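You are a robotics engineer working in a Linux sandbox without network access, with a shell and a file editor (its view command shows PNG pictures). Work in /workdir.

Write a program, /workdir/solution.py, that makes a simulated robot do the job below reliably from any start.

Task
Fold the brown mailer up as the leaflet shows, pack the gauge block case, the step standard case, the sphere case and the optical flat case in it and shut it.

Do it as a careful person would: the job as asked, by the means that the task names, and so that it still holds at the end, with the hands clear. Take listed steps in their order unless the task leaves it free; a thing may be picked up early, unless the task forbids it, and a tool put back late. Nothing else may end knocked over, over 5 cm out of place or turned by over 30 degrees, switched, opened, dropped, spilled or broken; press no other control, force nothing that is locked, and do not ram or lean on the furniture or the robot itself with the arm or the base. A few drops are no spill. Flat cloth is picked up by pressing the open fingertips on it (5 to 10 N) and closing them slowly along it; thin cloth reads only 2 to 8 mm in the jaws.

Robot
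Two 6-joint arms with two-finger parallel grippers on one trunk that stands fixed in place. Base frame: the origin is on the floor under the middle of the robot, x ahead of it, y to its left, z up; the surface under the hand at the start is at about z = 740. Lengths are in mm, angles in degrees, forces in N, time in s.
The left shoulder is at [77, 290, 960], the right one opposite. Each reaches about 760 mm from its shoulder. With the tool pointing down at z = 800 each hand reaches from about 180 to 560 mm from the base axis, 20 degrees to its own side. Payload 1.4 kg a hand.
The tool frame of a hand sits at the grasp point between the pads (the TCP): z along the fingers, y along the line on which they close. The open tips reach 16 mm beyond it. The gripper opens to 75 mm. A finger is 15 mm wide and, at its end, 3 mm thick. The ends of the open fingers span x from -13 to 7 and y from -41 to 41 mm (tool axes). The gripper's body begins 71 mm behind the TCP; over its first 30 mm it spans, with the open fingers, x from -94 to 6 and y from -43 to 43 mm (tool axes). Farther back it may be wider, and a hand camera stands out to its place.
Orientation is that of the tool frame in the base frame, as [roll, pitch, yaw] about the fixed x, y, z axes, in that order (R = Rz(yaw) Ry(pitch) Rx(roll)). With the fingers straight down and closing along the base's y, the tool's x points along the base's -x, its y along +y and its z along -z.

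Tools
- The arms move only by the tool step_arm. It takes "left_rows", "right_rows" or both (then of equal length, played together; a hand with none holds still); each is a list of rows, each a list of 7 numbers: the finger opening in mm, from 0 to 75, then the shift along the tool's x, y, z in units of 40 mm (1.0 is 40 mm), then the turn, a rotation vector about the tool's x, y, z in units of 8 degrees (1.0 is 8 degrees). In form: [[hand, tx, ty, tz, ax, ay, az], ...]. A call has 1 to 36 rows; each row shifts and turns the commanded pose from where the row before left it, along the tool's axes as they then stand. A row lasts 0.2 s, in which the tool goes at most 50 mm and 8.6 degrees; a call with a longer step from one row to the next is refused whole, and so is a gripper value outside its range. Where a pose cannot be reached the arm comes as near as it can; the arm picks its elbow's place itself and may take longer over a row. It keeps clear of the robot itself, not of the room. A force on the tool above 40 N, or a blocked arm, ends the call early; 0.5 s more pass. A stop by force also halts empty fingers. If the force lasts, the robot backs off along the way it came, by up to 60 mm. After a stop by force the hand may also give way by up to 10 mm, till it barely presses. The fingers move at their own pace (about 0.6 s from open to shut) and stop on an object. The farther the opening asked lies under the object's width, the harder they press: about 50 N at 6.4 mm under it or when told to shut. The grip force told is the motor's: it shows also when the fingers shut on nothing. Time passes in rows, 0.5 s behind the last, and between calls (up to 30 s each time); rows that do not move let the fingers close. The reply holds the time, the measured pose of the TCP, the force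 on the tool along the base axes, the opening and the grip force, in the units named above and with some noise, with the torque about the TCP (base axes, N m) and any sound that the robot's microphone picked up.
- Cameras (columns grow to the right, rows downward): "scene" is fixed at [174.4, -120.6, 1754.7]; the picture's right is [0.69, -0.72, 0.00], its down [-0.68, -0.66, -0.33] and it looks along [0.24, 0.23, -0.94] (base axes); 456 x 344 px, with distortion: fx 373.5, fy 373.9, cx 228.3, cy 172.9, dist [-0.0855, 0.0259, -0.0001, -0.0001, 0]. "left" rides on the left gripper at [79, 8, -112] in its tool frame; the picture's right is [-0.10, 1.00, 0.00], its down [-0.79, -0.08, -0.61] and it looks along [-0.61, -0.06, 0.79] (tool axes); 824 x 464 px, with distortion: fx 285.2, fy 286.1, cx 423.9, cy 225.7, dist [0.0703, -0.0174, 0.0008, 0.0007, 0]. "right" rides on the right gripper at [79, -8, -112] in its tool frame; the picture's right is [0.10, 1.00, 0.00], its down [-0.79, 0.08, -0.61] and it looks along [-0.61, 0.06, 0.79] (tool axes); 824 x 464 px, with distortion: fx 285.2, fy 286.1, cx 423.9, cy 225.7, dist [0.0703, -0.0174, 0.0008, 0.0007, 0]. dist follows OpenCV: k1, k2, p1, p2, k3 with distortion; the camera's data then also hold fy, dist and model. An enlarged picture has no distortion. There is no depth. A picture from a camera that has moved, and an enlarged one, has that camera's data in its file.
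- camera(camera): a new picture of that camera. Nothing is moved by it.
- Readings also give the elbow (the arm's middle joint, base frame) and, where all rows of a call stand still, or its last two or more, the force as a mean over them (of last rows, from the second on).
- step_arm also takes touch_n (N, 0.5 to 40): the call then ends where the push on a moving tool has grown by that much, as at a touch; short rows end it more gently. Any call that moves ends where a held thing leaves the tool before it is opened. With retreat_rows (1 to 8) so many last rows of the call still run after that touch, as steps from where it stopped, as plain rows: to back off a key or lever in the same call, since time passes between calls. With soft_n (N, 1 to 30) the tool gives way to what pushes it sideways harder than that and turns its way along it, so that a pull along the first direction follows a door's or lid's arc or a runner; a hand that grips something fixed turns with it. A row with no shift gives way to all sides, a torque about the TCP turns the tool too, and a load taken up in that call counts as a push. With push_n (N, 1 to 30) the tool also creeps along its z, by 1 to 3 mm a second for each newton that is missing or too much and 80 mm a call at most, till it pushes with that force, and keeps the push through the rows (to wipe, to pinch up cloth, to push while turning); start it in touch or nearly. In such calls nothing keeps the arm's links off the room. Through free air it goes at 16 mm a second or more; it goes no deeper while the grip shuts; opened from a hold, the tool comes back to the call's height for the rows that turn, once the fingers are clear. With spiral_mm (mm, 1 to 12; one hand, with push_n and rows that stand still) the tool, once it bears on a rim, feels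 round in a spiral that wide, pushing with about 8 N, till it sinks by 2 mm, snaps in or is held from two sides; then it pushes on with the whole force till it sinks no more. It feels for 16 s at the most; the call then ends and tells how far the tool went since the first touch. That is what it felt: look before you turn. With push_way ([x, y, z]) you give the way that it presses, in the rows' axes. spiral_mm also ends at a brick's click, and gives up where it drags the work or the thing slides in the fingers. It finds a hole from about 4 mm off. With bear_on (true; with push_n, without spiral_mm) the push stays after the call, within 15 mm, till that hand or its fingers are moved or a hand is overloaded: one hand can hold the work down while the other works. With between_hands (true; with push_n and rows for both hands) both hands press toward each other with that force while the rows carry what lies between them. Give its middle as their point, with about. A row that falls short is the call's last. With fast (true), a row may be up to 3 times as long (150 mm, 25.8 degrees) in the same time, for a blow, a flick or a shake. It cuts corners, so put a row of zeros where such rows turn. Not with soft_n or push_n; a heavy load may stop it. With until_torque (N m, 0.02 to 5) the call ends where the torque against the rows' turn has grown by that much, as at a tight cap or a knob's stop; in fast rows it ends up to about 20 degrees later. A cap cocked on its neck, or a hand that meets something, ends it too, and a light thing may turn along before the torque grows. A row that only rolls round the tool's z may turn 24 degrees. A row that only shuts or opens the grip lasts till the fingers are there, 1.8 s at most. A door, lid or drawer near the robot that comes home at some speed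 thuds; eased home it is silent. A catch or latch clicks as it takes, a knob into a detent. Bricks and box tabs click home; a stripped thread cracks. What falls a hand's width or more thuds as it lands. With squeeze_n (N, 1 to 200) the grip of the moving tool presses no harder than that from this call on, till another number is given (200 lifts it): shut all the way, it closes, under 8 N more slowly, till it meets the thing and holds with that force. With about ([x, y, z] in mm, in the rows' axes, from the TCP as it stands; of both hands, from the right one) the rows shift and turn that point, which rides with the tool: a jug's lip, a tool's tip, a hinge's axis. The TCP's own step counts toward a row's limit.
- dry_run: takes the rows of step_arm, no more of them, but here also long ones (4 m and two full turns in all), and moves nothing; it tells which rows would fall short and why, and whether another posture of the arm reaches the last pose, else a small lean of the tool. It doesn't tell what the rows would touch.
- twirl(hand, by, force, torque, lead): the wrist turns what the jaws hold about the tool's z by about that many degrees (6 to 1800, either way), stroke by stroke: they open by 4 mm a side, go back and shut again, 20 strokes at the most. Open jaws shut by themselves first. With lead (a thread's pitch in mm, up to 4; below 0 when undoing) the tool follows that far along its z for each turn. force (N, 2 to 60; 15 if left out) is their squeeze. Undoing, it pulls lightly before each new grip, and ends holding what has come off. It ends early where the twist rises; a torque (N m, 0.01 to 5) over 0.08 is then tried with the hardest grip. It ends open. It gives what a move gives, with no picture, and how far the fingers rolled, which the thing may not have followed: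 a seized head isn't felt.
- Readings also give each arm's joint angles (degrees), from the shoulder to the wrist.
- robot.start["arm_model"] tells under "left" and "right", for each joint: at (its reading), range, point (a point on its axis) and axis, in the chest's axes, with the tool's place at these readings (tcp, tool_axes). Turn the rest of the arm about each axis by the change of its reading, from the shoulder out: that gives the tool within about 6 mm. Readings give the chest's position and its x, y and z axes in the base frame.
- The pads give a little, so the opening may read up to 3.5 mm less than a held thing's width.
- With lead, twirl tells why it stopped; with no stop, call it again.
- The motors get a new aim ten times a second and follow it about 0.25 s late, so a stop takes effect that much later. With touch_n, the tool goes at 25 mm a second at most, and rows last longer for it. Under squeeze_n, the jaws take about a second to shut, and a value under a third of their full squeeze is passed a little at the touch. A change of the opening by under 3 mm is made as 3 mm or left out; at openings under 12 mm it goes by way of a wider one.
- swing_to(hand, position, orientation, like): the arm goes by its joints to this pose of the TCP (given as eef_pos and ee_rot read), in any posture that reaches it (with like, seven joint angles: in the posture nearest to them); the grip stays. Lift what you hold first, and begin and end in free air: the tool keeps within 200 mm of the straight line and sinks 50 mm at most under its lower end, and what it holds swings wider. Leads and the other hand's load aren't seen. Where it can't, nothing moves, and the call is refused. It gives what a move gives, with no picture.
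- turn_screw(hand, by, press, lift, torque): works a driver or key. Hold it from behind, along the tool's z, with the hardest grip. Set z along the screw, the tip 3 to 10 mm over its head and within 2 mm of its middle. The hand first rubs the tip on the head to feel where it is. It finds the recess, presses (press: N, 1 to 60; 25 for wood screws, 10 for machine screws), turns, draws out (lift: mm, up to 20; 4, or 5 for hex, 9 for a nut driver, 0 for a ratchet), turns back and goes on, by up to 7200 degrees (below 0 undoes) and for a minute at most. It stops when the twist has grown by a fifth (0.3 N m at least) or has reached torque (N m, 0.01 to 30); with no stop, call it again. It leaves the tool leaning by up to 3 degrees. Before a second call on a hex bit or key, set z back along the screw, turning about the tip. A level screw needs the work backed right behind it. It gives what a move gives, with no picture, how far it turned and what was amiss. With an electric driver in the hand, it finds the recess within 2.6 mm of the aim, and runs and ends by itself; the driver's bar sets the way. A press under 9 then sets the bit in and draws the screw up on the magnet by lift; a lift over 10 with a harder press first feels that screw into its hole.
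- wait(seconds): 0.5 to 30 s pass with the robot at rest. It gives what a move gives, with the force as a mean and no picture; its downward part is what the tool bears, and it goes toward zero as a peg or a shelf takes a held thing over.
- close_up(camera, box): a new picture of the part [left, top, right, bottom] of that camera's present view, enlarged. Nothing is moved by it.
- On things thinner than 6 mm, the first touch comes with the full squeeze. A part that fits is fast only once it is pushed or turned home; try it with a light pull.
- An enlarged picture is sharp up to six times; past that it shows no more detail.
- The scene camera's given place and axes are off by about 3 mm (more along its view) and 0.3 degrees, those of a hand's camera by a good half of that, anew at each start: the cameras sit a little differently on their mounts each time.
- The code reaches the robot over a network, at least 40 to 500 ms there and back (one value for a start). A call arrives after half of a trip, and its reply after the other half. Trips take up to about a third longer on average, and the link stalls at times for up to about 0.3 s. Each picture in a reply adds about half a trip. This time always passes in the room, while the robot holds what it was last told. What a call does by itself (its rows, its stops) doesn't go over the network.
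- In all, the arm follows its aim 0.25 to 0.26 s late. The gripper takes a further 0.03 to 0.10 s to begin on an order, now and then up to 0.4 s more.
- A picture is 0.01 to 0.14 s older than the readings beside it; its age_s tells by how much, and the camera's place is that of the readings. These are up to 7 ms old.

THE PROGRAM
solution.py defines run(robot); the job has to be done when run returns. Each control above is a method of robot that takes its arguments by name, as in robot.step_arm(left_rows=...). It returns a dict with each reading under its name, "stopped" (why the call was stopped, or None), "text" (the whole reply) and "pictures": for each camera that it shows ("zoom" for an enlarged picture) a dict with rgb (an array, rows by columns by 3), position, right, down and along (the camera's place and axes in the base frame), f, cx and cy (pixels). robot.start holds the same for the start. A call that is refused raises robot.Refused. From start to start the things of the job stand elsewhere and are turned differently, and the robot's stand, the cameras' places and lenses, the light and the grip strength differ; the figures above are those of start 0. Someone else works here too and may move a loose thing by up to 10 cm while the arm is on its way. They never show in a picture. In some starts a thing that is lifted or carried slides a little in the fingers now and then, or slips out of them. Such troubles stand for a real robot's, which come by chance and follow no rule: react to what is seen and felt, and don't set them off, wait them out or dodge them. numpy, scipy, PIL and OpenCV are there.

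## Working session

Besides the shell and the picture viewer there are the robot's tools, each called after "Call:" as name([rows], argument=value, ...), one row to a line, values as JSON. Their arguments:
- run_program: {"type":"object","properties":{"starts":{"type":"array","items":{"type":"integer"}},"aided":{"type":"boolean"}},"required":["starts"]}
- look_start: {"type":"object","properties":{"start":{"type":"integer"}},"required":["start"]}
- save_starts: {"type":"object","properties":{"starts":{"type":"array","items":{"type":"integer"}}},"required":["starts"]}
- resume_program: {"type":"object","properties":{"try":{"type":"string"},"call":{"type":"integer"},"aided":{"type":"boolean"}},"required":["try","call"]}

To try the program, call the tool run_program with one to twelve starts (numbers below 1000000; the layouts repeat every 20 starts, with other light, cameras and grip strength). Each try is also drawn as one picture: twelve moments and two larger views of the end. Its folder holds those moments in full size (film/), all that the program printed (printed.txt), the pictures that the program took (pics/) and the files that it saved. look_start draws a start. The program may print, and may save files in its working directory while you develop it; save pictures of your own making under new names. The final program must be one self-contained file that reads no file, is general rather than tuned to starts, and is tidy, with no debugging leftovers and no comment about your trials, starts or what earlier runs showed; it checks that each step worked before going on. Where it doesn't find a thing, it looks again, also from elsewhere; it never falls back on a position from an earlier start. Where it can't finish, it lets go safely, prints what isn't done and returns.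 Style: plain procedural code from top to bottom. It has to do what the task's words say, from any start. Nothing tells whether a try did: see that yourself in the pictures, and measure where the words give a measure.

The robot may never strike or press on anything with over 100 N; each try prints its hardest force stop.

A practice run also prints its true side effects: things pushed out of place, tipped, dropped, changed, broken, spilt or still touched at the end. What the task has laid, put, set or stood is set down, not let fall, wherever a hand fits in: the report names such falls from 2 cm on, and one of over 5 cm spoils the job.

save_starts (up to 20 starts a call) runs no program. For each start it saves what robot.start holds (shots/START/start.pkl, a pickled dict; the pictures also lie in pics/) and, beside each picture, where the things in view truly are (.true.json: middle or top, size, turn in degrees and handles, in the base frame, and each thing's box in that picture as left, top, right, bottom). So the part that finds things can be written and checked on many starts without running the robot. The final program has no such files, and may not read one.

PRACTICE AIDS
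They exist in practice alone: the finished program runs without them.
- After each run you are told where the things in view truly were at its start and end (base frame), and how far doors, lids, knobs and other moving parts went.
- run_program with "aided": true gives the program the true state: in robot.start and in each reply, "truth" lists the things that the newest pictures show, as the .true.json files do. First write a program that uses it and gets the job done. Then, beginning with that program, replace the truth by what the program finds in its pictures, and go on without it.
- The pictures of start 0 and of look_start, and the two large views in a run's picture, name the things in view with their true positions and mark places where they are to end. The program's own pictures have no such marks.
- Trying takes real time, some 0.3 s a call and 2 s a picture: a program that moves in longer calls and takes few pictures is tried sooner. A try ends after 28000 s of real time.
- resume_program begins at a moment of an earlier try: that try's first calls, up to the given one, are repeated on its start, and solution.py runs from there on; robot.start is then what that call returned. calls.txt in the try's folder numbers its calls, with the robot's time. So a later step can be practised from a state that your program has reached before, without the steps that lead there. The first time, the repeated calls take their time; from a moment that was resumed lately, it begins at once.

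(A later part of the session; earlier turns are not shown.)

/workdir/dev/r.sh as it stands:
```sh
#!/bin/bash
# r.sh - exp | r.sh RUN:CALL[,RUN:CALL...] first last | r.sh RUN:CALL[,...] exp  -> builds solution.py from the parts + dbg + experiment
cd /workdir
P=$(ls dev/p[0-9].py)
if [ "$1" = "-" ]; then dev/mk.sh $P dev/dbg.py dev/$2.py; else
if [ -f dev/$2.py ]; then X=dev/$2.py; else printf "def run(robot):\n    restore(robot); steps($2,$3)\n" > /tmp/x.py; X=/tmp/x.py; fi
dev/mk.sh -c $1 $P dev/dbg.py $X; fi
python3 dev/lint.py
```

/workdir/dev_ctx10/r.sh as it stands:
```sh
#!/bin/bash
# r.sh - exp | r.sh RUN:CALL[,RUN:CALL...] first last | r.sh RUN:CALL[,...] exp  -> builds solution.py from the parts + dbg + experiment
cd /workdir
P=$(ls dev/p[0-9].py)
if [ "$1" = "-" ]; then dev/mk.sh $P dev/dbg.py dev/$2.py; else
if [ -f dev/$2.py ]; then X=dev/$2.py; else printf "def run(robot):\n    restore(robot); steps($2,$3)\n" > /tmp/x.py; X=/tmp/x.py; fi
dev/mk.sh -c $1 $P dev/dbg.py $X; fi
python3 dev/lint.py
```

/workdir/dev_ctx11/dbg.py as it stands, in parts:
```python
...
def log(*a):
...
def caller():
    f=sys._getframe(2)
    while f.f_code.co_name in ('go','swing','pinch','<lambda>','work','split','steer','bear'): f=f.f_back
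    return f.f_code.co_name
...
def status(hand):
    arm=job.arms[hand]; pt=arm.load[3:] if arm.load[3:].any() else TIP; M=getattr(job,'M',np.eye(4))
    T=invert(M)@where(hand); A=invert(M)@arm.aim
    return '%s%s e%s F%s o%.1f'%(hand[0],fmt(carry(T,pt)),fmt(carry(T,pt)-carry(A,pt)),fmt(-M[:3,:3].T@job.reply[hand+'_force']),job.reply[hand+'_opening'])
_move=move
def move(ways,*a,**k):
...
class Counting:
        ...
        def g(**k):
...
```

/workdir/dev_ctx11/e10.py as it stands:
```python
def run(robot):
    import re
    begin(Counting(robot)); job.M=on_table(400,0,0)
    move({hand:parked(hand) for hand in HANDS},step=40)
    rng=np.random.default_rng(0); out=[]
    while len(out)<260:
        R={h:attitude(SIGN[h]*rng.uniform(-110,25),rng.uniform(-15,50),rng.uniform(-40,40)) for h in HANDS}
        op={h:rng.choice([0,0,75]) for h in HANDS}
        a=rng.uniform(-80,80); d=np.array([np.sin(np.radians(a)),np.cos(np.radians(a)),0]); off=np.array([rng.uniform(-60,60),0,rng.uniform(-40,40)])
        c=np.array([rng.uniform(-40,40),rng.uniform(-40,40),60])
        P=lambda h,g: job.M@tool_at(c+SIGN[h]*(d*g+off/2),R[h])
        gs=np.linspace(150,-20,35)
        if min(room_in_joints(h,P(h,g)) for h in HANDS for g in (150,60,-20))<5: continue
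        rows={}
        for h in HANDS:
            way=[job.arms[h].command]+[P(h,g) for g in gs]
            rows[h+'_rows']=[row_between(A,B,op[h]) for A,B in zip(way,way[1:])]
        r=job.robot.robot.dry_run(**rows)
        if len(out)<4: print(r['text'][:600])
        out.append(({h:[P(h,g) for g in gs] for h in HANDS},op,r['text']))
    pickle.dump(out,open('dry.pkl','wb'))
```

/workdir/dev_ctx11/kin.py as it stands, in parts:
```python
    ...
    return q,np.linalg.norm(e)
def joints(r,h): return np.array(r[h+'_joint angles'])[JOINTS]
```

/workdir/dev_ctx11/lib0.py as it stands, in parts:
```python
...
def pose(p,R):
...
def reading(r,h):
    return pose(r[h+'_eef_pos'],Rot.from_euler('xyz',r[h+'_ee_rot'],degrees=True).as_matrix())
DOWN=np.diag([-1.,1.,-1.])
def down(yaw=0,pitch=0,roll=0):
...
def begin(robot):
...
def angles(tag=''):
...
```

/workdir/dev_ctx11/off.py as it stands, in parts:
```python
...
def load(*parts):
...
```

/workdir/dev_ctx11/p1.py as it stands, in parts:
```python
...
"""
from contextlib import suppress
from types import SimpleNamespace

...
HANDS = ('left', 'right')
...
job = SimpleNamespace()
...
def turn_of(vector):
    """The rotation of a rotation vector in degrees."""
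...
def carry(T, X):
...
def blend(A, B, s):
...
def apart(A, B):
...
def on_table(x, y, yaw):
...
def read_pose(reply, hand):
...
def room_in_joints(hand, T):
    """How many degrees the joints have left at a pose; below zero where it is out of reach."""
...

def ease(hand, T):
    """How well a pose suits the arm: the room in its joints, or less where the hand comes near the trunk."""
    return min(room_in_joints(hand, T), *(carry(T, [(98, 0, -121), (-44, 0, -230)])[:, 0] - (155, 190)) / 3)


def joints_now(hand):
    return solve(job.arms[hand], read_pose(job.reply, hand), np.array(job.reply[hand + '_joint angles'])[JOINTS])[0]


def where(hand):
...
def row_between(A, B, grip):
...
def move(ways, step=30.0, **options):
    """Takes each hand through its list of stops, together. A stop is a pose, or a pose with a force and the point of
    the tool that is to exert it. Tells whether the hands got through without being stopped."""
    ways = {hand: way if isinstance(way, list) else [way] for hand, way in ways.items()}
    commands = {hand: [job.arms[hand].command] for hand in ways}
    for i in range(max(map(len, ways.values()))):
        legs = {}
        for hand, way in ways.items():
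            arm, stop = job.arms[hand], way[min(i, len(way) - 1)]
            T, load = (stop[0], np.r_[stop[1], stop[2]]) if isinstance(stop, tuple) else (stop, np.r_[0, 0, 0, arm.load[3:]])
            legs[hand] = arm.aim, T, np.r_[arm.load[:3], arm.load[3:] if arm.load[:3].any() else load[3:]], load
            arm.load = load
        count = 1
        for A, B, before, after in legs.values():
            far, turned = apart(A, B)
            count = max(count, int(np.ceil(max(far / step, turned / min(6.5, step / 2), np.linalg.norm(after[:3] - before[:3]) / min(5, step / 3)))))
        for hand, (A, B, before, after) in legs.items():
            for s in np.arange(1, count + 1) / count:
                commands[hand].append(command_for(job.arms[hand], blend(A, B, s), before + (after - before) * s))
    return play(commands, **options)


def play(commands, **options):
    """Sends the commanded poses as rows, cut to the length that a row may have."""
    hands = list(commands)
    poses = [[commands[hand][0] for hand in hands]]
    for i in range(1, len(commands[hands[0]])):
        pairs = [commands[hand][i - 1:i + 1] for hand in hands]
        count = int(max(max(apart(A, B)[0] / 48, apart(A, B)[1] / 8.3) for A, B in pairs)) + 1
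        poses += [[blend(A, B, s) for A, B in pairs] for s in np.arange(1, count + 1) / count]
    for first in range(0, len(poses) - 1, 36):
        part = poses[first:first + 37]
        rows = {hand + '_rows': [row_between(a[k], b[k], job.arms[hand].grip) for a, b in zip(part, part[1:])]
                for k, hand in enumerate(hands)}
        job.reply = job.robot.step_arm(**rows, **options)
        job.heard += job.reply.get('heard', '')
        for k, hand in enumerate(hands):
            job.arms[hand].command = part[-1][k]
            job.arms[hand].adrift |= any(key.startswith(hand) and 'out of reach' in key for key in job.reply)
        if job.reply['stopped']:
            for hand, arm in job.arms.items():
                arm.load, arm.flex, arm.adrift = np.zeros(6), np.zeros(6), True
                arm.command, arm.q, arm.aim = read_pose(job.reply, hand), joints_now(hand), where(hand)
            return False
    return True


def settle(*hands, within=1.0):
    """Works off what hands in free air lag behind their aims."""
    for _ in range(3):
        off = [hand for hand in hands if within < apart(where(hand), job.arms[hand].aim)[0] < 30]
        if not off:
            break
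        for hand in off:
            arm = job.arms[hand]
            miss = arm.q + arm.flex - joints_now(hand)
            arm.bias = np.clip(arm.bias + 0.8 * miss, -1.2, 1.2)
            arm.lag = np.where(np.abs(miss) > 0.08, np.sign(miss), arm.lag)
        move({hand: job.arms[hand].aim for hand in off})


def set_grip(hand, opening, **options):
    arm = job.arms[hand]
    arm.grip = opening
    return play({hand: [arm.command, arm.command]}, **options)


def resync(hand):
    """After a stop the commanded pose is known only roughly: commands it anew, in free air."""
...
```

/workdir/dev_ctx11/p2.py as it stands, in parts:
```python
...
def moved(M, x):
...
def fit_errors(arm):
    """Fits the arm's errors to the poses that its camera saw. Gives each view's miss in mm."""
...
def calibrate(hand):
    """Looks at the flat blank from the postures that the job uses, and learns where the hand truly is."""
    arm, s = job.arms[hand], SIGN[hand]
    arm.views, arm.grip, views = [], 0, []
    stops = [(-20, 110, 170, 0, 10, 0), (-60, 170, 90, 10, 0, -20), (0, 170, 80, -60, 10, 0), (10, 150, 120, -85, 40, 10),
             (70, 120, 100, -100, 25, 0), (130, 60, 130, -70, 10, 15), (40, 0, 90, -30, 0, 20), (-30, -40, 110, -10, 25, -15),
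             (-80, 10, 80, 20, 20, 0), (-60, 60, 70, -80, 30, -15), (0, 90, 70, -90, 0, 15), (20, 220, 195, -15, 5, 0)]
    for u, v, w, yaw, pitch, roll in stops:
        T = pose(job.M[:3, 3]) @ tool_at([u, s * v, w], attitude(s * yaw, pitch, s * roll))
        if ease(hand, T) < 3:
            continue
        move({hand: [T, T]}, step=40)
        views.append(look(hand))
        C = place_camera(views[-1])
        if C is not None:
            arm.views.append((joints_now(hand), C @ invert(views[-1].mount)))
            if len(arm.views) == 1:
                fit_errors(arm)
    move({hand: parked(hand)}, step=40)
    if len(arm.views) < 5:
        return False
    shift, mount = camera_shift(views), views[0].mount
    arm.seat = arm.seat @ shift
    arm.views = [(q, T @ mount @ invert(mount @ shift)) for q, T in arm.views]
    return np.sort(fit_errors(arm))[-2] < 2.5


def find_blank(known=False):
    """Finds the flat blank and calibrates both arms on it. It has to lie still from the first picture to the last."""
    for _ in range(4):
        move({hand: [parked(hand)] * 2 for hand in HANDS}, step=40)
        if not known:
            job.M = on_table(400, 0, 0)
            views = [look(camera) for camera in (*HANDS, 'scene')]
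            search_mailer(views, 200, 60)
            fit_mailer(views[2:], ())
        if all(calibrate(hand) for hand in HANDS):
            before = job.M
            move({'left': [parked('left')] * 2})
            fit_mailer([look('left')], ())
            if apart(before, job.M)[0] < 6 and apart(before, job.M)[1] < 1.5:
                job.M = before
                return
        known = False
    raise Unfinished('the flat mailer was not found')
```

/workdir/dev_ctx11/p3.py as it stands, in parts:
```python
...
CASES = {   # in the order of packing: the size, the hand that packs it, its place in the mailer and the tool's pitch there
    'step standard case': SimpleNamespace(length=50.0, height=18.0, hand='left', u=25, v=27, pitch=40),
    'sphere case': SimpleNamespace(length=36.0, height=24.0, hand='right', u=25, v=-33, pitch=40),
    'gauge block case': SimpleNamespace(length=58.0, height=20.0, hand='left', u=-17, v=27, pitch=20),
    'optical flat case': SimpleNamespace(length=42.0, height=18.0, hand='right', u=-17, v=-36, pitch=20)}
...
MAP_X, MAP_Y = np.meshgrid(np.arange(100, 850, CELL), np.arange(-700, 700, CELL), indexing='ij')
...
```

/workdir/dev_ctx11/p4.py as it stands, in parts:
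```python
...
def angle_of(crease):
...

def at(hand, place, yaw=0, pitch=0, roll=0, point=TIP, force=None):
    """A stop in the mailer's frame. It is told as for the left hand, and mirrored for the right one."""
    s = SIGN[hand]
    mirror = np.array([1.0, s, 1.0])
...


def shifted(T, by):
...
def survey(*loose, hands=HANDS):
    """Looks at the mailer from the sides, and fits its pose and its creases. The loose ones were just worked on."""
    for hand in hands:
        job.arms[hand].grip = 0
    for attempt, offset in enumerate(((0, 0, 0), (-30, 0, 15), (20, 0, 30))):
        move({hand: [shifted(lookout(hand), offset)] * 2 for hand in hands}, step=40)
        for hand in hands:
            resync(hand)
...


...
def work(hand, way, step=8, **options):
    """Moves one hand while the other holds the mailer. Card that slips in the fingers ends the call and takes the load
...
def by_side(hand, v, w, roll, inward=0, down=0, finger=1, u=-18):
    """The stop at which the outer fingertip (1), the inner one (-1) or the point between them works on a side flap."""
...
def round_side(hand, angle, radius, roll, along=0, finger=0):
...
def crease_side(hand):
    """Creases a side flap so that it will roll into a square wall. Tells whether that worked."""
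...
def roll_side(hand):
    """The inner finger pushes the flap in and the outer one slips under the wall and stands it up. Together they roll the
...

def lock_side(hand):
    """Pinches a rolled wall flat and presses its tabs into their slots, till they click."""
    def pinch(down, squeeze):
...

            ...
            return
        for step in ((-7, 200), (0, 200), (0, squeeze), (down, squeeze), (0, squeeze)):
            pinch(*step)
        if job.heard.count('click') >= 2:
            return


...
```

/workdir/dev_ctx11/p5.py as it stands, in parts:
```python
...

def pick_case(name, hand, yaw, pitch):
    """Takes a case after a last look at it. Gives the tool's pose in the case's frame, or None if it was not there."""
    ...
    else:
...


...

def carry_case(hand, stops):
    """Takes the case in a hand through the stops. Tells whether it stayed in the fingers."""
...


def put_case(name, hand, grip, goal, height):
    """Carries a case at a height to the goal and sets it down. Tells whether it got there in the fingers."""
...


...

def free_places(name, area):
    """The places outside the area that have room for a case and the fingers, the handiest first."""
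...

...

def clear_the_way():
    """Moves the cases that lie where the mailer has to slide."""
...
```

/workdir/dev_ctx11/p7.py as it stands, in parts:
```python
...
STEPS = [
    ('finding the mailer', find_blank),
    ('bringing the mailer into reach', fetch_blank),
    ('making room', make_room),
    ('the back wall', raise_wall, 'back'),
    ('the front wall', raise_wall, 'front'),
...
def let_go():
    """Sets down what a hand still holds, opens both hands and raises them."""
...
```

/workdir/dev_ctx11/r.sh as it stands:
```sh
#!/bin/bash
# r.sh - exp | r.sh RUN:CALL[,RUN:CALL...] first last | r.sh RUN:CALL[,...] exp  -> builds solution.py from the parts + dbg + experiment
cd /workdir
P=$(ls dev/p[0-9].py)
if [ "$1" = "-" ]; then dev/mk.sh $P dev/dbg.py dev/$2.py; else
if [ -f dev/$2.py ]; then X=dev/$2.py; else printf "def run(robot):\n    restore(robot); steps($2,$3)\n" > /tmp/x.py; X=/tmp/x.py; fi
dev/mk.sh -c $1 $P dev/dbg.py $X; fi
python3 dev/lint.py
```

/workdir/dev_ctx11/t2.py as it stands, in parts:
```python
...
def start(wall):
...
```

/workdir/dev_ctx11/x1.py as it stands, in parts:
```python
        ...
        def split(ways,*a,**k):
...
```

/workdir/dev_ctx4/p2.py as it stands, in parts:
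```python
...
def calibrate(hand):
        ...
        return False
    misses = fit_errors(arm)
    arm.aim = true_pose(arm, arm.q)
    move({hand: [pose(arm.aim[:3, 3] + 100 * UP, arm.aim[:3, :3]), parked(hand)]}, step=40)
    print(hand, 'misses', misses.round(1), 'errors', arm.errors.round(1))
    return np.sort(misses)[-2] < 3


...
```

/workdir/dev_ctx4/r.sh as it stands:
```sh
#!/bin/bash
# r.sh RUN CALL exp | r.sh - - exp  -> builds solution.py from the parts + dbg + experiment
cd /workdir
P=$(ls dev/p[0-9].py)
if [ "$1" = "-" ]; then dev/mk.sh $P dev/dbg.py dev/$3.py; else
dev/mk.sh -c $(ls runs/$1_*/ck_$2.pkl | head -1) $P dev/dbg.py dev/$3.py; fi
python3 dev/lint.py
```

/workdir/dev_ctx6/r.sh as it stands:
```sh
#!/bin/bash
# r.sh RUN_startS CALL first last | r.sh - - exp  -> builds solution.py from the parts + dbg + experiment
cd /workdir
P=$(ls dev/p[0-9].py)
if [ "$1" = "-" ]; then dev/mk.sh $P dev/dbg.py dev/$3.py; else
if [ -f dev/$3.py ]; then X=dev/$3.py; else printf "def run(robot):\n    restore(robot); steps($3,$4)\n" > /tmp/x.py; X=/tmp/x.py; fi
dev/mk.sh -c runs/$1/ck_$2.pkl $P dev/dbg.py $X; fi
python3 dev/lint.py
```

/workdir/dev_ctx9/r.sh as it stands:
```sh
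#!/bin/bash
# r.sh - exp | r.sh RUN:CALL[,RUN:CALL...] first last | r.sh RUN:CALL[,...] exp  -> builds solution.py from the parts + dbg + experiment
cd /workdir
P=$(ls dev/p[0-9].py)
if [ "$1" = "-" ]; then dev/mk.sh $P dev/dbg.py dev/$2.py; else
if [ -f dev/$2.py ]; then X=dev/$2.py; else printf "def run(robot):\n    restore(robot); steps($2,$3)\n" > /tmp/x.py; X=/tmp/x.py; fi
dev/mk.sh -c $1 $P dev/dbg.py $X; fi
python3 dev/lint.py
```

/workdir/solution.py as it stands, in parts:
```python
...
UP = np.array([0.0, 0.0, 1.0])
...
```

```bash
cd /workdir; python3 - <<'EOF'
import re
def sub(path, old, new, count=1):
    s=open(path).read()
    assert s.count(old)>=1, (path, old)
    if count==1: assert s.count(old)==1, (path, old, s.count(old))
    open(path,'w').write(s.replace(old,new))

s=open('dev/p1.py').read()
a=s.index('def play(commands'); b=s.index('def settle(')
s=s[:a]+'''def play(commands, **options):
    """Sends the commanded poses as rows, cut to the length that a row may have. Where a row falls short and so ends its
    call, the next call goes on from there."""
    arms, ahead = {hand: job.arms[hand] for hand in commands}, list(zip(*commands.values()))
    for _ in range(16):
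        poses = [[arm.command for arm in arms.values()]]
        for goal in ahead:
            pairs = list(zip(poses[-1], goal))
            count = int(max(max(apart(A, B)[0] / 48, apart(A, B)[1] / 8.3) for A, B in pairs)) + 1
            poses += [[blend(A, B, s) for A, B in pairs] for s in np.arange(1, count + 1) / count]
        rows = {hand + '_rows': [row_between(a[k], b[k], arm.grip) for a, b in zip(poses, poses[1:37])]
                for k, (hand, arm) in enumerate(arms.items())}
        job.reply = job.robot.step_arm(**rows, **options)
        job.heard += job.reply.get('heard', '')
        if job.reply['stopped']:
            for hand, arm in job.arms.items():
                arm.load, arm.flex, arm.adrift = np.zeros(6), np.zeros(6), True
                arm.command, arm.q, arm.aim = read_pose(job.reply, hand), joints_now(hand), where(hand)
            return False
        short = {key.split()[0]: int(number) for key, text in job.reply.items() if 'out of reach' in key
                 for number in re.findall(r'\\d+', text)[:1]}
        last = min([36, len(poses) - 1, *short.values()])
        for (hand, arm), command in zip(arms.items(), poses[last]):
            arm.command = read_pose(job.reply, hand) if hand in short and not arm.load[:3].any() else command
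            arm.adrift |= bool(short)
        ahead = poses[last + 1:]
        if not ahead:
            break
    return True


'''+s[b:]
s=s.replace("commands = {hand: [job.arms[hand].command] for hand in ways}","commands = {hand: [] for hand in ways}")
s=s.replace("return play({hand: [arm.command, arm.command]}, **options)","return play({hand: [arm.command]}, **options)")
s=s.replace("from contextlib import suppress\n","import re\nfrom contextlib import suppress\n")
old=s[s.index('def ease(hand'):s.index('def joints_now')]
s=s.replace(old,'''def ease(hand, T):
    """How well a pose suits the arm: the room in its joints, or less where the hand comes near the trunk or the shoulder."""
    camera, wrist = carry(T, [(98, 0, -121), (-44, 0, -230)])
    gaps = camera[0] - 155, wrist[0] - 190, np.linalg.norm(camera[:2] - job.arms[hand].points[0, :2]) - 120
    return min(room_in_joints(hand, T), min(gaps) / 3)


''')
s+='''

def travel(ways):
    """Moves hands through free air, to where they can find their bearings again."""
    move(ways, step=40)
    for hand in ways:
        resync(hand)
'''
open('dev/p1.py','w').write(s)
for p in ('p2','p4','p5','p6'):
    s=open(f'dev/{p}.py').read()
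    s=re.sub(r'move\((\{.*\}), step=40\)',r'travel(\1)',s)
    open(f'dev/{p}.py','w').write(s)
sub('dev/p4.py','''        for hand in hands:
            resync(hand)
''','')
sub('dev/p4.py',"58, 76)","58, 75)")
sub('dev/p4.py','''        for step in ((-7, 200), (0, 200), (0, squeeze), (down, squeeze), (0, squeeze)):
            pinch(*step)
''','''        for step in ((-7, 200), (0, 200), (0, squeeze)):
            pinch(*step)
        if job.reply[hand + '_gripper_force'] > 24:
            for job.arms[hand].grip in (16, 0):
                pinch(0, squeeze)
        pinch(down, squeeze)
        pinch(0, squeeze)
''')
sub('dev/p2.py','''    return np.sort(fit_errors(arm))[-2] < 2.5
''','''    misses = fit_errors(arm)
    while misses.max() > 3 and len(arm.views) > 6:
        del arm.views[np.argmax(misses)]
        misses = fit_errors(arm)
    return np.sort(misses)[-2] < 3
''')
EOF
grep -n "travel(\|step=40" dev/p[0-9].py; python3 - <<'EOF'
import pickle
s=pickle.load(open('/workdir/shots/0/start.pkl','rb'))
for h in ('left','right'):
    m=s['arm_model'][h]; print(m['point'], m['axis'][0], s['chest position'])
EOF
```

```text
dev/p1.py:312:def travel(ways):
dev/p1.py:314:    move(ways, step=40)
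dev/p2.py:384:        travel({hand: [T, T]})
dev/p2.py:391:    travel({hand: parked(hand)})
dev/p2.py:407:        travel({hand: [parked(hand)] * 2 for hand in HANDS})
dev/p4.py:57:        travel({hand: [shifted(lookout(hand), offset)] * 2 for hand in hands})
dev/p4.py:237:    travel({'right': ready('right')})
dev/p4.py:255:    travel({hand: ready(hand) for hand in HANDS})
dev/p4.py:334:                travel({hand: ready(hand)})
dev/p4.py:351:            travel({hand: ready(hand)})
dev/p5.py:38:        travel({hand: [pose([x, SIGN[hand] * y, 985], attitude(0, pitch))] * 2 for hand in HANDS})
dev/p5.py:56:                travel({hand: [pose([x, SIGN[hand] * y, 990], attitude(SIGN[hand] * yaw, 10))] * 2})
dev/p5.py:58:                travel({hand: parked(hand)})
dev/p5.py:117:    travel({hand: [high, *[shifted(start @ grip, 90 * UP)] * 2]})
dev/p6.py:105:    travel({hand: ready(hand)})
[[60.0, 300.0, -40.9], [77.2, 289.8, 0.0], [77.2, 289.8, 0.0], [136.4, 255.0, 254.9], [352.5, 128.0, 283.2], [386.1, 108.3, 208.9], [351.7, 128.4, 173.9]] [0.0, 0.0, -1.0] [-0.0, 0.1, 959.9]
[[60.0, -300.0, -40.9], [77.3, -290.0, 0.0], [77.3, -290.0, 0.0], [132.7, -258.3, 256.2], [351.5, -132.8, 262.6], [385.6, -113.3, 188.5], [351.2, -132.9, 153.3]] [0.0, 0.0, 1.0] [-0.0, 0.1, 959.9]
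```

```bash
cd /workdir; sed -i 's/job.arms\[hand\].points\[0, :2\]) - 120/job.arms[hand].points[0, :2]) - 140/' dev/p1.py; sed -i 's/^    move({hand: \[parked/    travel({hand: [parked/' dev/p2.py; python3 - <<'EOF'
s=open('/workdir/dev/dbg.py').read()
s=s.replace("'steer','bear')","'steer','bear','travel')")
s=s.replace("return '%s%s e%s F%s o%.1f'%(","return '%s%s e%s F%s o%.1f g%.0f'%(").replace("job.reply[hand+'_opening'])\n_move","job.reply[hand+'_opening'],job.reply[hand+'_gripper_force'])\n_move")
open('/workdir/dev/dbg.py','w').write(s)
EOF
timeout 500 python3 dev/t3.py 078_start12 078_start7 078_start8 078_start10 078_start11 078_start13; dev/r.sh 078_start7:499 7 7
```

```text
078_start12 edge 425.0 {'st': [283.0, 365.0], 'sp': [559.0, -236.0], 'ga': [508.0, 251.0], 'op': [440.0, -258.0]}
 first op 0 ('right', 180, 12) [ 540. -305.] 5.4s
 second st 16 ('left', 0, 38) [570. 210.] 4.3s
 second ga 0 ('left', 0, 12) [540. 290.] 2.7s
078_start7 edge 425.0 {'st': [418.0, 303.0], 'sp': [500.0, -181.0], 'ga': [281.0, 269.0], 'op': [301.0, -241.0]}
 first sp 0 ('right', 0, 38) [ 555. -220.] 2.6s
 first ga 0 ('left', 0, 25) [540. 235.] 2.6s
 first op 8 ('right', 90, 12) [ 540. -305.] 14.4s
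 second st 0 ('left', 0, 25) [540. 315.] 1.9s
078_start8 edge 430.0 {'st': [447.0, 198.0], 'sp': [321.0, -239.0], 'ga': [278.0, 305.0], 'op': [598.0, -165.0]}
 first st 0 ('left', 0, 12) [540. 210.] 3.9s
 first sp 2 ('right', 90, 25) [ 555. -225.] 3.3s
 second ga 7 ('left', 90, 0) [540. 290.] 13.9s
 second op 11 ('right', 270, 25) [ 540. -310.] 9.0s
078_start10 edge 480.0 {'st': [305.0, 339.0], 'sp': [413.0, -250.0], 'ga': [633.0, 243.0], 'op': [301.0, -178.0]}
 first sp 0 ('right', 0, 12) [ 555. -220.] 2.7s
 first op 8 ('right', 90, 0) [ 540. -305.] 18.5s
 second st 7 ('left', 0, 12) [540. 210.] 13.0s
 second ga 0 ('left', 0, 38) [540. 290.] 4.0s
078_start11 edge 425.0 {'st': [339.0, 384.0], 'sp': [509.0, -240.0], 'ga': [376.0, 284.0], 'op': [338.0, -286.0]}
 first op 2 ('right', 0, 12) [ 555. -295.] 33.0s
 second st 12 ('left', 180, 38) [540. 210.] 1.7s
 second sp 0 ('right', 0, 25) [ 555. -220.] 2.8s
 second ga 0 ('left', 0, 12) [540. 290.] 2.6s
078_start13 edge 535.0 {'st': [600.0, 382.0], 'sp': [529.0, -202.0], 'ga': [667.0, 294.0], 'op': [551.0, -132.0]}
 first sp 0 ('right', 0, 12) [ 555. -220.] 5.4s
 first op 1 ('right', 0, 25) [ 605. -285.] 9.3s
 second ga 4 ('left', 270, 38) [540. 215.] 5.2s
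built 2009 lines
```

Call:
resume_program(try="078_start7", call=499, aided=true)

```text
start 7: the program ran to its end; ended at 1126 s after 53 calls; force stops 0; side effects: none; picture: runs/079_start7/film.png
truly, at the start (base frame, mm): brown mailer middle [309.0, 15.0, 741.0], turned -68.0 degrees; gauge block case middle [275.0, 268.0, 750.0], turned -159.0 degrees; brown mailer inside top [312.0, 16.0, 743.0], turned -68.0 degrees; step standard case middle [410.0, 301.0, 749.0], turned -40.0 degrees; sphere case middle [494.0, -179.0, 752.0], turned 74.0 degrees; optical flat case middle [297.0, -245.0, 749.0], turned 89.0 degrees; brown mailer left back ear middle [343.0, 146.0, 741.0], turned to 0.0 degrees (shut 90.0, open 0.0); brown mailer right front ear middle [274.0, -117.0, 741.0], turned to -0.0 degrees (shut 90.0, open 0.0); brown mailer right outer wall middle [353.0, -94.0, 741.0], turned to -0.0 degrees (shut 90.0, open 0.0); brown mailer right wall top middle [365.0, -124.0, 741.0], turned to 0.0 degrees (shut 90.0, open 0.0); brown mailer left lid wing middle [424.0, 168.0, 741.0], turned to 0.0 degrees (shut 90.0, open 0.0); brown mailer right inner wall middle [377.0, -153.0, 741.0], turned to 0.0 degrees (shut 90.0, open 0.0); brown mailer left outer wall middle [264.0, 124.0, 741.0], turned to -0.0 degrees (shut 90.0, open 0.0); brown mailer left wall top middle [252.0, 153.0, 741.0], turned to 0.0 degrees (shut 90.0, open 0.0); brown mailer back wall middle [386.0, 46.0, 741.0], turned to -0.0 degrees (shut 90.0, open 0.0); brown mailer left inner wall middle [240.0, 183.0, 741.0], turned to 0.0 degrees (shut 90.0, open 0.0)
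truly, at the end (base frame, mm): brown mailer middle [408.0, -10.0, 741.0], turned -90.0 degrees; gauge block case middle [534.0, 233.0, 750.0], turned -89.0 degrees; brown mailer inside top [412.0, -10.0, 743.0], turned -90.0 degrees; step standard case middle [535.0, 316.0, 749.0], turned -90.0 degrees; sphere case middle [555.0, -221.0, 752.0], turned 89.0 degrees; optical flat case middle [534.0, -306.0, 749.0], turned -90.0 degrees; brown mailer right lid wing middle [463.0, -108.0, 853.0], turned to 0.1 degrees (shut 90.0, open 0.0); brown mailer left lid wing middle [462.0, 88.0, 853.0], turned to 0.1 degrees (shut 90.0, open 0.0); brown mailer right wall top middle [408.0, -95.0, 800.0], turned to 80.7 degrees (shut 90.0, open 0.0); brown mailer left wall top middle [408.0, 75.0, 800.0], turned to 80.7 degrees (shut 90.0, open 0.0); brown mailer right outer wall middle [408.0, -99.0, 771.0], turned to 89.6 degrees (shut 90.0, open 0.0); brown mailer left outer wall middle [408.0, 78.0, 771.0], turned to 89.6 degrees (shut 90.0, open 0.0); brown mailer right inner wall middle [408.0, -91.0, 772.0], turned to 98.5 degrees (shut 90.0, open 0.0); brown mailer tuck flap middle [463.0, -10.0, 930.0], turned to -0.7 degrees (shut 90.0, open 0.0); brown mailer left inner wall middle [408.0, 71.0, 772.0], turned to 98.5 degrees (shut 90.0, open 0.0); brown mailer right back ear middle [439.0, -95.0, 769.0], turned to 89.5 degrees (shut 90.0, open 0.0)
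truly, parts that move: brown mailer left back ear turns from 90 (shut) to 0 (open) degrees: 0 at the start, -10.7 to 149.2 on the way, 89.5 at the end; brown mailer right front ear turns from 90 (shut) to 0 (open) degrees: -0 at the start, -7.1 to 151.9 on the way, 89.5 at the end; brown mailer right outer wall turns from 90 (shut) to 0 (open) degrees: -0 at the start, -0.3 to 91.1 on the way, 89.6 at the end; brown mailer right wall top turns from 90 (shut) to 0 (open) degrees: 0 at the start, -0.3 to 108.5 on the way, 80.7 at the end; brown mailer left lid wing turns from 90 (shut) to 0 (open) degrees: 0 at the start, 0 to 0.1 on the way, 0.1 at the end; brown mailer right inner wall turns from 90 (shut) to 0 (open) degrees: 0 at the start, -6 to 110.9 on the way, 98.5 at the end; brown mailer left outer wall turns from 90 (shut) to 0 (open) degrees: -0 at the start, -0 to 90.4 on the way, 89.6 at the end; brown mailer left wall top turns from 90 (shut) to 0 (open) degrees: 0 at the start, -0.2 to 105 on the way, 80.7 at the end
DONE 7@499
```

```bash
cd /workdir; grep -n "lock_side\|HEARD" runs/079_start7/log.txt | tail -32
```

```text
34:#540 lock_side l(-17,84,18) e(1,-0,3) F(-1,1,-3) o8.4 g57 Linn=107 Ltop=73
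35:#541 lock_side l(-17,85,18) e(1,-0,3) F(-0,-1,5) o8.4 g57 
36:#542 lock_side l(-17,84,18) e(1,-1,3) F(-1,-0,-3) o8.4 g57 
37:#543 lock_side l(-17,84,18) e(1,-0,3) F(-1,-1,-2) o9.1 g12 
38:HEARD 544 click, click
39:#544 lock_side l(-18,85,14) e(-0,-0,-1) F(-1,1,-16) o9.4 g13 Linn=100 Ltop=81
40:#545 lock_side l(-17,85,14) e(1,-0,-1) F(1,-0,1) o9.1 g13 front=89
```

```bash
cd /workdir; dev/r.sh 078_start7:566 7 7; sed -i "s/_gripper_force'\] > 24:/_gripper_force'] > -1:/" solution.py; grep -n "_gripper_force'\] >" solution.py; tail -8 runs/078_start7/log.txt | cut -c1-250
```

```text
built 2009 lines
1295:        if job.reply[hand + '_gripper_force'] > -1:
#561 withdraw l(-45,85,71) e(0,0,-0) F(-1,-0,1) o29.7 
#562 lift l(-45,86,120) e(1,1,-1) F(-2,0,1) o29.7 
#563 lift r(-14,-34,103) e(-0,-1,0) F(1,-1,1) o0.0 
#564 survey l(-32,217,205) e(-2,0,0) F(-1,0,1) o0.0 r(-37,-216,204) e(1,-0,-0) F(1,-1,-0) o0.0 
#566 FIT (411.6,-6.9,-0.4) true(408,-10,0) dis 0.000 Lout=91~0[90] Ltop=82~30[78] Linn=98~30 front=90~0 back=89~0 Lfrear=88~4[90] Lbaear=94~4 0.9s
#567 hold r(-14,-33,15) e(0,-0,1) F(1,2,0) o0.0 
#568 hold r(-15,-35,3) e(-1,-2,0) F(-0,0,-2) o0.0 
#569 hold r(-18,-31,2) e(-4,2,-1) F(-2,3,-20) o0.0 
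```

Call:
resume_program(try="078_start7", call=566, aided=true)

```text
start 7: the program ran to its end; ended at 1165 s after 3 calls; force stops 0; side effects: cal box is still touched; picture: runs/080_start7/film.png
truly, at the start (base frame, mm): brown mailer middle [309.0, 15.0, 741.0], turned -68.0 degrees; gauge block case middle [275.0, 268.0, 750.0], turned -159.0 degrees; brown mailer inside top [312.0, 16.0, 743.0], turned -68.0 degrees; step standard case middle [410.0, 301.0, 749.0], turned -40.0 degrees; sphere case middle [494.0, -179.0, 752.0], turned 74.0 degrees; optical flat case middle [297.0, -245.0, 749.0], turned 89.0 degrees; brown mailer left back ear middle [343.0, 146.0, 741.0], turned to 0.0 degrees (shut 90.0, open 0.0); brown mailer right front ear middle [274.0, -117.0, 741.0], turned to -0.0 degrees (shut 90.0, open 0.0); brown mailer right outer wall middle [353.0, -94.0, 741.0], turned to -0.0 degrees (shut 90.0, open 0.0); brown mailer right wall top middle [365.0, -124.0, 741.0], turned to 0.0 degrees (shut 90.0, open 0.0); brown mailer left lid wing middle [424.0, 168.0, 741.0], turned to 0.0 degrees (shut 90.0, open 0.0); brown mailer right inner wall middle [377.0, -153.0, 741.0], turned to 0.0 degrees (shut 90.0, open 0.0); brown mailer left outer wall middle [264.0, 124.0, 741.0], turned to -0.0 degrees (shut 90.0, open 0.0); brown mailer left wall top middle [252.0, 153.0, 741.0], turned to 0.0 degrees (shut 90.0, open 0.0); brown mailer back wall middle [386.0, 46.0, 741.0], turned to -0.0 degrees (shut 90.0, open 0.0); brown mailer left inner wall middle [240.0, 183.0, 741.0], turned to 0.0 degrees (shut 90.0, open 0.0)
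truly, at the end (base frame, mm): brown mailer middle [407.0, -10.0, 741.0], turned -90.0 degrees; gauge block case middle [534.0, 233.0, 750.0], turned -89.0 degrees; brown mailer inside top [411.0, -10.0, 743.0], turned -90.0 degrees; step standard case middle [535.0, 316.0, 749.0], turned -90.0 degrees; sphere case middle [555.0, -221.0, 752.0], turned 89.0 degrees; optical flat case middle [534.0, -306.0, 749.0], turned -90.0 degrees; brown mailer right inner wall middle [407.0, -91.0, 772.0], turned to 98.6 degrees (shut 90.0, open 0.0); brown mailer right front ear middle [376.0, -95.0, 770.0], turned to 89.5 degrees (shut 90.0, open 0.0); brown mailer right outer wall middle [407.0, -98.0, 771.0], turned to 89.6 degrees (shut 90.0, open 0.0); brown mailer front wall middle [353.0, -10.0, 770.0], turned to 88.3 degrees (shut 90.0, open 0.0); brown mailer right wall top middle [407.0, -95.0, 800.0], turned to 80.6 degrees (shut 90.0, open 0.0); brown mailer right back ear middle [438.0, -95.0, 770.0], turned to 89.5 degrees (shut 90.0, open 0.0); brown mailer back wall middle [462.0, -10.0, 771.0], turned to 88.3 degrees (shut 90.0, open 0.0); brown mailer left inner wall middle [408.0, 72.0, 772.0], turned to 100.7 degrees (shut 90.0, open 0.0); brown mailer lid middle [464.0, -10.0, 852.0], turned to 0.6 degrees (shut 90.0, open 0.0); brown mailer left front ear middle [377.0, 75.0, 770.0], turned to 89.5 degrees (shut 90.0, open 0.0)
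truly, parts that move: brown mailer left back ear turns from 90 (shut) to 0 (open) degrees: 0 at the start, 0 to 90 on the way, 89.5 at the end; brown mailer right front ear turns from 90 (shut) to 0 (open) degrees: -0 at the start, -0 to 89.5 on the way, 89.5 at the end; brown mailer right outer wall turns from 90 (shut) to 0 (open) degrees: -0 at the start, -0 to 89.6 on the way, 89.6 at the end; brown mailer right wall top turns from 90 (shut) to 0 (open) degrees: 0 at the start, 0 to 80.6 on the way, 80.6 at the end; brown mailer left lid wing turns from 90 (shut) to 0 (open) degrees: 0 at the start, 0 to 0.1 on the way, 0.1 at the end; brown mailer right inner wall turns from 90 (shut) to 0 (open) degrees: 0 at the start, 0 to 98.8 on the way, 98.6 at the end; brown mailer left outer wall turns from 90 (shut) to 0 (open) degrees: -0 at the start, -0 to 90.4 on the way, 89.6 at the end; brown mailer left wall top turns from 90 (shut) to 0 (open) degrees: 0 at the start, -0.2 to 102.5 on the way, 78.3 at the end
CRASH 569                                                            ~~~~^^^^^^^
  File "solution.py", line 1311, in fold_side
    creased = creased and angle_of(creases[1]) + angle_of(creases[2]) > 40 or crease_side(hand)
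                                                                              ~~~~~~~~~~~^^^^^^
  File "solution.py", line 1258, in crease_side
    move({hand: [shifted(round_side(hand, outer, 140, outer - 84), w * UP) for w in (40, 0)]})
                 ~~~~~~~^^^^^^^^^^^^^^^^^^^^^^^^^^^^^^^^^^^^^^^^^^^^^^^^^^
  File "solution.py", line 848, in shifted
    return pose(T[:3, 3] + by, T[:3, :3])
                ~^^^^^^^
TypeError: tuple indices must be integers or slices, not tuple
 7@566
```

```bash
cd /workdir; python3 - <<'EOF'
def sub(path, old, new):
    s=open(path).read()
    assert s.count(old)==1, (path, old, s.count(old))
    open(path,'w').write(s.replace(old,new))
sub('dev/p4.py',"shifted(round_side(hand, outer, 140, outer - 84), w * UP)","shifted(round_side(hand, outer, 140, outer - 84)[0], w * UP)")
sub('dev/p4.py','''def lock_side(hand):
''','''def straddle_side(hand):
    """Lowers the open fingers over a wall that is rolled already. Tells whether they got down."""
    job.arms[hand].grip = 36
    move({hand: [by_side(hand, 84.8, w, 0, finger=0) for w in (130, 75)]})
    work(hand, [by_side(hand, 84.8, 15, 0, finger=0)] * 2)
    return apart(where(hand), job.arms[hand].aim)[0] < 19


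def lock_side(hand):
''')
sub('dev/p4.py','''            creased = creased and angle_of(creases[1]) + angle_of(creases[2]) > 40 or crease_side(hand)
            if creased and roll_side(hand):
''','''            rolled = angle_of(creases[0]) > 80
            creased = rolled or creased and angle_of(creases[1]) + angle_of(creases[2]) > 40 or crease_side(hand)
            if creased and (straddle_side if rolled else roll_side)(hand):
''')
EOF
cat dev/replay.py; sed -n 1,40p dev/lint.py; dev/r.sh 078_start7:566 7 7; sed -i "s/_gripper_force'\] > 24:/_gripper_force'] > -1:/" solution.py
```

```text
# replay.py RUN first last "angles dict" : clearances of the planned poses
import sys; sys.path.insert(0,'/workdir/dev')
from off import *
import re
G=load(*['p%d'%i for i in range(1,8)],'geo'); globals().update(G)
def replay(run,first,last,ang,every=2,pic=None):
    d=sorted(glob.glob('/workdir/runs/%s*'%run))[0]
    cks=sorted(int(re.findall(r'ck_(\d+)',f)[0]) for f in glob.glob(d+'/ck_*.pkl'))
    vars(job).update(pickle.load(open(d+'/ck_%d.pkl'%max(c for c in cks if c<first),'rb'))[1])
    A=[a for a in pickle.load(open(d+'/aims.pkl','rb')) if first-1<=a[0]<last]
    ang={**job.angles,**ang}; ims=[]
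    for k,(c,tag,left,T,grip) in enumerate(A[::every]):
        h='left' if left else 'right'
        r=examine({h:T},ang,{h:grip},tag='%d %s'%(c+1,carry(invert(job.M)@T,TIP).round()))
        if pic and k in pic: ims.append(draw(r,ang))
    if ims: cv2.imwrite('/workdir/pics/t.png',np.vstack(ims))
if __name__=='__main__':
    replay(sys.argv[1],int(sys.argv[2]),int(sys.argv[3]),eval(sys.argv[4]),int(sys.argv[5]) if len(sys.argv)>5 else 2,eval(sys.argv[6]) if len(sys.argv)>6 else None)
# undefined global names in solution.py
import dis,builtins,types
src=open('/workdir/solution.py').read(); g={}; code=compile(src,'solution.py','exec'); exec(code,g)
def walk(c):
    for i in dis.get_instructions(c):
        if i.opname=='LOAD_GLOBAL' and i.argval not in g and not hasattr(builtins,i.argval): print('UNDEFINED',i.argval,'in',c.co_name)
    for k in c.co_consts:
        if isinstance(k,types.CodeType): walk(k)
walk(code); print('built' if 'run' in g else 'NO RUN',len(src.splitlines()),'lines')
built 2018 lines
```

Call:
resume_program(try="078_start7", call=566, aided=true)

```text
start 7: the program ran to its end; ended at 1198 s after 20 calls; force stops 0; side effects: none; picture: runs/081_start7/film.png
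truly, at the start (base frame, mm): brown mailer middle [309.0, 15.0, 741.0], turned -68.0 degrees; gauge block case middle [275.0, 268.0, 750.0], turned -159.0 degrees; brown mailer inside top [312.0, 16.0, 743.0], turned -68.0 degrees; step standard case middle [410.0, 301.0, 749.0], turned -40.0 degrees; sphere case middle [494.0, -179.0, 752.0], turned 74.0 degrees; optical flat case middle [297.0, -245.0, 749.0], turned 89.0 degrees; brown mailer left back ear middle [343.0, 146.0, 741.0], turned to 0.0 degrees (shut 90.0, open 0.0); brown mailer right front ear middle [274.0, -117.0, 741.0], turned to -0.0 degrees (shut 90.0, open 0.0); brown mailer right outer wall middle [353.0, -94.0, 741.0], turned to -0.0 degrees (shut 90.0, open 0.0); brown mailer right wall top middle [365.0, -124.0, 741.0], turned to 0.0 degrees (shut 90.0, open 0.0); brown mailer left lid wing middle [424.0, 168.0, 741.0], turned to 0.0 degrees (shut 90.0, open 0.0); brown mailer right inner wall middle [377.0, -153.0, 741.0], turned to 0.0 degrees (shut 90.0, open 0.0); brown mailer left outer wall middle [264.0, 124.0, 741.0], turned to -0.0 degrees (shut 90.0, open 0.0); brown mailer left wall top middle [252.0, 153.0, 741.0], turned to 0.0 degrees (shut 90.0, open 0.0); brown mailer back wall middle [386.0, 46.0, 741.0], turned to -0.0 degrees (shut 90.0, open 0.0); brown mailer left inner wall middle [240.0, 183.0, 741.0], turned to 0.0 degrees (shut 90.0, open 0.0)
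truly, at the end (base frame, mm): brown mailer middle [407.0, -9.0, 741.0], turned -90.0 degrees; gauge block case middle [534.0, 233.0, 750.0], turned -89.0 degrees; brown mailer inside top [411.0, -9.0, 743.0], turned -90.0 degrees; step standard case middle [535.0, 316.0, 749.0], turned -90.0 degrees; sphere case middle [555.0, -221.0, 752.0], turned 89.0 degrees; optical flat case middle [534.0, -306.0, 749.0], turned -90.0 degrees; brown mailer right lid wing middle [462.0, -107.0, 853.0], turned to 0.1 degrees (shut 90.0, open 0.0); brown mailer left lid wing middle [463.0, 89.0, 853.0], turned to 0.1 degrees (shut 90.0, open 0.0); brown mailer left wall top middle [408.0, 76.0, 800.0], turned to 80.4 degrees (shut 90.0, open 0.0); brown mailer right wall top middle [407.0, -94.0, 800.0], turned to 80.7 degrees (shut 90.0, open 0.0); brown mailer right outer wall middle [407.0, -97.0, 771.0], turned to 89.6 degrees (shut 90.0, open 0.0); brown mailer left outer wall middle [408.0, 80.0, 771.0], turned to 89.6 degrees (shut 90.0, open 0.0); brown mailer left inner wall middle [408.0, 73.0, 772.0], turned to 98.8 degrees (shut 90.0, open 0.0); brown mailer right inner wall middle [407.0, -90.0, 772.0], turned to 98.5 degrees (shut 90.0, open 0.0); brown mailer tuck flap middle [463.0, -9.0, 930.0], turned to -0.6 degrees (shut 90.0, open 0.0); brown mailer right back ear middle [438.0, -94.0, 769.0], turned to 89.5 degrees (shut 90.0, open 0.0)
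truly, parts that move: brown mailer left back ear turns from 90 (shut) to 0 (open) degrees: 0 at the start, 0 to 89.5 on the way, 89.5 at the end; brown mailer right front ear turns from 90 (shut) to 0 (open) degrees: -0 at the start, -0 to 89.5 on the way, 89.5 at the end; brown mailer right outer wall turns from 90 (shut) to 0 (open) degrees: -0 at the start, -0 to 89.6 on the way, 89.6 at the end; brown mailer right wall top turns from 90 (shut) to 0 (open) degrees: 0 at the start, 0 to 80.7 on the way, 80.7 at the end; brown mailer left lid wing turns from 90 (shut) to 0 (open) degrees: 0 at the start, 0 to 0.1 on the way, 0.1 at the end; brown mailer right inner wall turns from 90 (shut) to 0 (open) degrees: 0 at the start, 0 to 98.6 on the way, 98.5 at the end; brown mailer left outer wall turns from 90 (shut) to 0 (open) degrees: -0 at the start, -0 to 90 on the way, 89.6 at the end; brown mailer left wall top turns from 90 (shut) to 0 (open) degrees: 0 at the start, 0 to 80.4 on the way, 80.4 at the end
DONE 7@566
```

```bash
cd /workdir; grep -n "lock_side\|HEARD\|straddle" runs/081_start7/log.txt | cut -c1-120; cat > dev/fuzz.py <<'EOF'
# fuzz.py seed0 n : runs every step against a kinematic stand-in with random troubles; reports Python errors and refusals
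import sys, pickle, traceback, random, glob, time, re
import numpy as np
src=''.join(open('/workdir/dev/p%d.py'%i).read() for i in range(1,8))
open('/tmp/fz_src.py','w').write(src)
G={}; exec(compile(src,'/tmp/fz_src.py','exec'),G); job=G['job']; globals().update({k:v for k,v in G.items() if not k.startswith('__')})
START=pickle.load(open('/workdir/shots/0/start.pkl','rb'))
class Refused(Exception): pass
class Robot:
    Refused=Refused
    def __init__(s,p): s.start=START; s.T={h:read_pose(START,h) for h in HANDS}; s.g={h:75 for h in HANDS}; s.p=p; s.n=0
    def reply(s,stopped=None):
        s.n+=1
        if s.n>900: raise TimeoutError
        r={'stopped':stopped}
        for h in HANDS:
            r[h+'_eef_pos']=s.T[h][:3,3]+(np.random.randn(3)*12 if random.random()<s.p else 0); r[h+'_ee_rot']=Rotation.from_matrix(s.T[h][:3,:3]).as_euler('xyz',degrees=True)
            r[h+'_joint angles']=list(np.insert(job.arms[h].q,2,0)); f=sys._getframe(); names=[]
            while f: names.append(f.f_code.co_name); f=f.f_back
            good=8.5 if 'lock_side' in names else s.width if {'pick_case','carry_case','put_case'}&set(names) else 2.5
            r[h+'_opening']=s.g[h] or (good if random.random()>s.p else random.choice([0,2.5,8,36])); r[h+'_gripper_force']=random.choice([12,12,40])
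            if 'lock_side' in names and random.random()<0.1: r['heard']='click, click'
        return r
    width=36
    def step_arm(s,left_rows=None,right_rows=None,**o):
        rows={h:r for h,r in (('left',left_rows),('right',right_rows)) if r is not None}
        if len({len(r) for r in rows.values()})!=1: raise Refused('lengths')
        for h,R in rows.items():
            if not 1<=len(R)<=36: raise Refused('count %d'%len(R))
            for r in R:
                if not np.isfinite(r).all() or not 0<=r[0]<=75 or np.linalg.norm(r[1:4])*40>50 or np.linalg.norm(r[4:])*8>8.6: raise Refused('row %s'%r)
        n=len(R); x=random.random(); k=random.randint(1,n) if x<s.p else n
        for h,R in rows.items():
            for r in R[:k]: s.T[h]=s.T[h]@pose(np.array(r[1:4])*40,turn_of(np.array(r[4:])*8)); s.g[h]=r[0]
        out=s.reply(random.choice(['force','the thing left the tool']) if x<s.p*0.7 else None)
        if s.p*0.7<=x<s.p: out[h+' hand out of reach, approached as far as the arm can']='row %d (row %d: short by 7.0 mm)'%(k,k)
        return out
    def swing_to(s,hand,position,orientation,like):
        if random.random()<s.p: raise Refused('swing')
        s.T[hand]=pose(position,Rotation.from_euler('xyz',orientation,degrees=True).as_matrix()); return s.reply()
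    def wait(s,seconds): return s.reply()
def fit_mailer(views,loose):
    p=job.robot.p
    job.M=moved(job.M,np.random.randn(3)*((30,30,8) if random.random()<2*p else (1,1,.3)))
    job.angles={**job.angles,**job.locked}
    for n in loose:
        if n not in job.locked: job.angles[n]=random.uniform(-10,105) if random.random()<4*p else job.angles.get(n,0)+random.gauss(0,2)
    job.doubt={n:1 for n in job.angles if n not in job.locked}
def fit_case(view,name,pose_at,starts,steps):
    job.robot.width=random.choice([36,CASES[name].length,CASES[name].length]); return pose_at(np.array(starts[0],float)),random.choice([.9,.9,.9,.9,.1])
def best_spot(views,name):
    return None if random.random()<.2 else on_table(random.uniform(280,600),random.choice([1,-1])*random.uniform(0,330),random.uniform(0,180))
_places=G['free_places']
G.update(look=lambda c:None,fit_mailer=fit_mailer,disagreement=lambda v:.2 if random.random()<job.robot.p else 0,search_mailer=lambda *a:None,
  glance=lambda h:random.random()>2*job.robot.p,fit_case=fit_case,best_spot=best_spot,label_height=lambda v:random.choice([0,5,np.inf]),
  bare_table=lambda v:(np.abs(MAP_Y)<430)&(MAP_X>180)&(MAP_X<760),free_places=lambda n,a:_places(n,a)[:random.choice([0,2,2,2,2])])
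CK={}
for f in glob.glob('/workdir/runs/078_start8/log.txt'):
    for k,c in re.findall(r'===== (\d+) .* call (\d+)',open(f).read()): CK[int(k)]='/workdir/runs/078_start8/ck_%s.pkl'%c
seen=set(); hit=set()
def tracer(frame,event,arg):
    if frame.f_code.co_filename!='/tmp/fz_src.py' or frame.f_code.co_firstlineno<FIRST: return None
    def local(frame,event,arg): hit.add(frame.f_lineno); return local
    return local
FIRST=src[:src.index('def at(hand')].count('\n'); t0=time.time(); seed=int(sys.argv[1])
while time.time()-t0<float(sys.argv[2]):
    seed+=1; random.seed(seed); np.random.seed(seed); k=2+seed%13
    robot=Robot(random.choice([.02,.06,.15])); begin(robot); arms=job.arms
    vars(job).update(pickle.load(open(CK[k],'rb'))[1]); job.arms=arms; job.robot=robot
    _,step,*args=STEPS[k]
    if k==2 and seed%2: step=G['clear_the_way']
    sys.settrace(tracer)
    try:
        try: step(*args)
        except Unfinished: let_go()
    except TimeoutError: pass
    except Exception:
        tb=traceback.format_exc(); key=tuple(re.findall(r'line (\d+)',tb)[-3:])
        if key not in seen: seen.add(key); print('seed',seed,'step',k,tb[-900:],flush=True)
    sys.settrace(None)
pickle.dump(hit,open('/tmp/fz_%s.pkl'%sys.argv[1],'wb')); print('tries',seed-int(sys.argv[1]))
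EOF
(OMP_NUM_THREADS=1 timeout 400 python3 dev/fuzz.py 0 240 > /tmp/fz0.txt 2>&1 &) ; OMP_NUM_THREADS=1 timeout 400 python3 dev/fuzz.py 1000 240; sleep 20; cat /tmp/fz0.txt
```

```text
5:#570 straddle_side l(-19,84,76) e(-1,-0,1) F(0,-1,-0) o36.0 g0 Lout=90 Ltop=79
6:#571 straddle_side l(-19,86,15) e(-1,1,0) F(1,0,-1) o36.0 g0 Lbaear=90
7:#572 lock_side l(-19,85,15) e(-1,-0,-0) F(-1,1,-1) o8.4 g57 
8:#573 lock_side l(-19,85,15) e(-1,0,-0) F(1,0,5) o8.4 g57 
9:#574 lock_side l(-19,84,15) e(-1,-0,-0) F(-1,1,-1) o8.4 g58 
10:#575 lock_side l(-19,84,15) e(-1,-1,-0) F(-1,0,-1) o9.1 g12 
11:#576 lock_side l(-19,85,15) e(-1,0,0) F(0,0,0) o16.1 g0 
12:HEARD 577 click, click
13:#577 lock_side l(-19,85,15) e(-1,0,-0) F(0,-0,-2) o8.8 g35 Ltop=80
14:#578 lock_side l(-20,85,14) e(-2,0,-1) F(0,0,-20) o8.8 g35 
15:#579 lock_side l(-18,85,15) e(-0,0,-0) F(1,-1,-1) o8.8 g35 
tries 31
/tmp/fz_src.py:1382: RuntimeWarning: overflow encountered in multiply
  job.clearance = cv2.distanceTransform(1 - things, cv2.DIST_L2, 5) * CELL
tries 23/tmp/fz_src.py:1382: RuntimeWarning: overflow encountered in multiply
  job.clearance = cv2.distanceTransform(1 - things, cv2.DIST_L2, 5) * CELL
```

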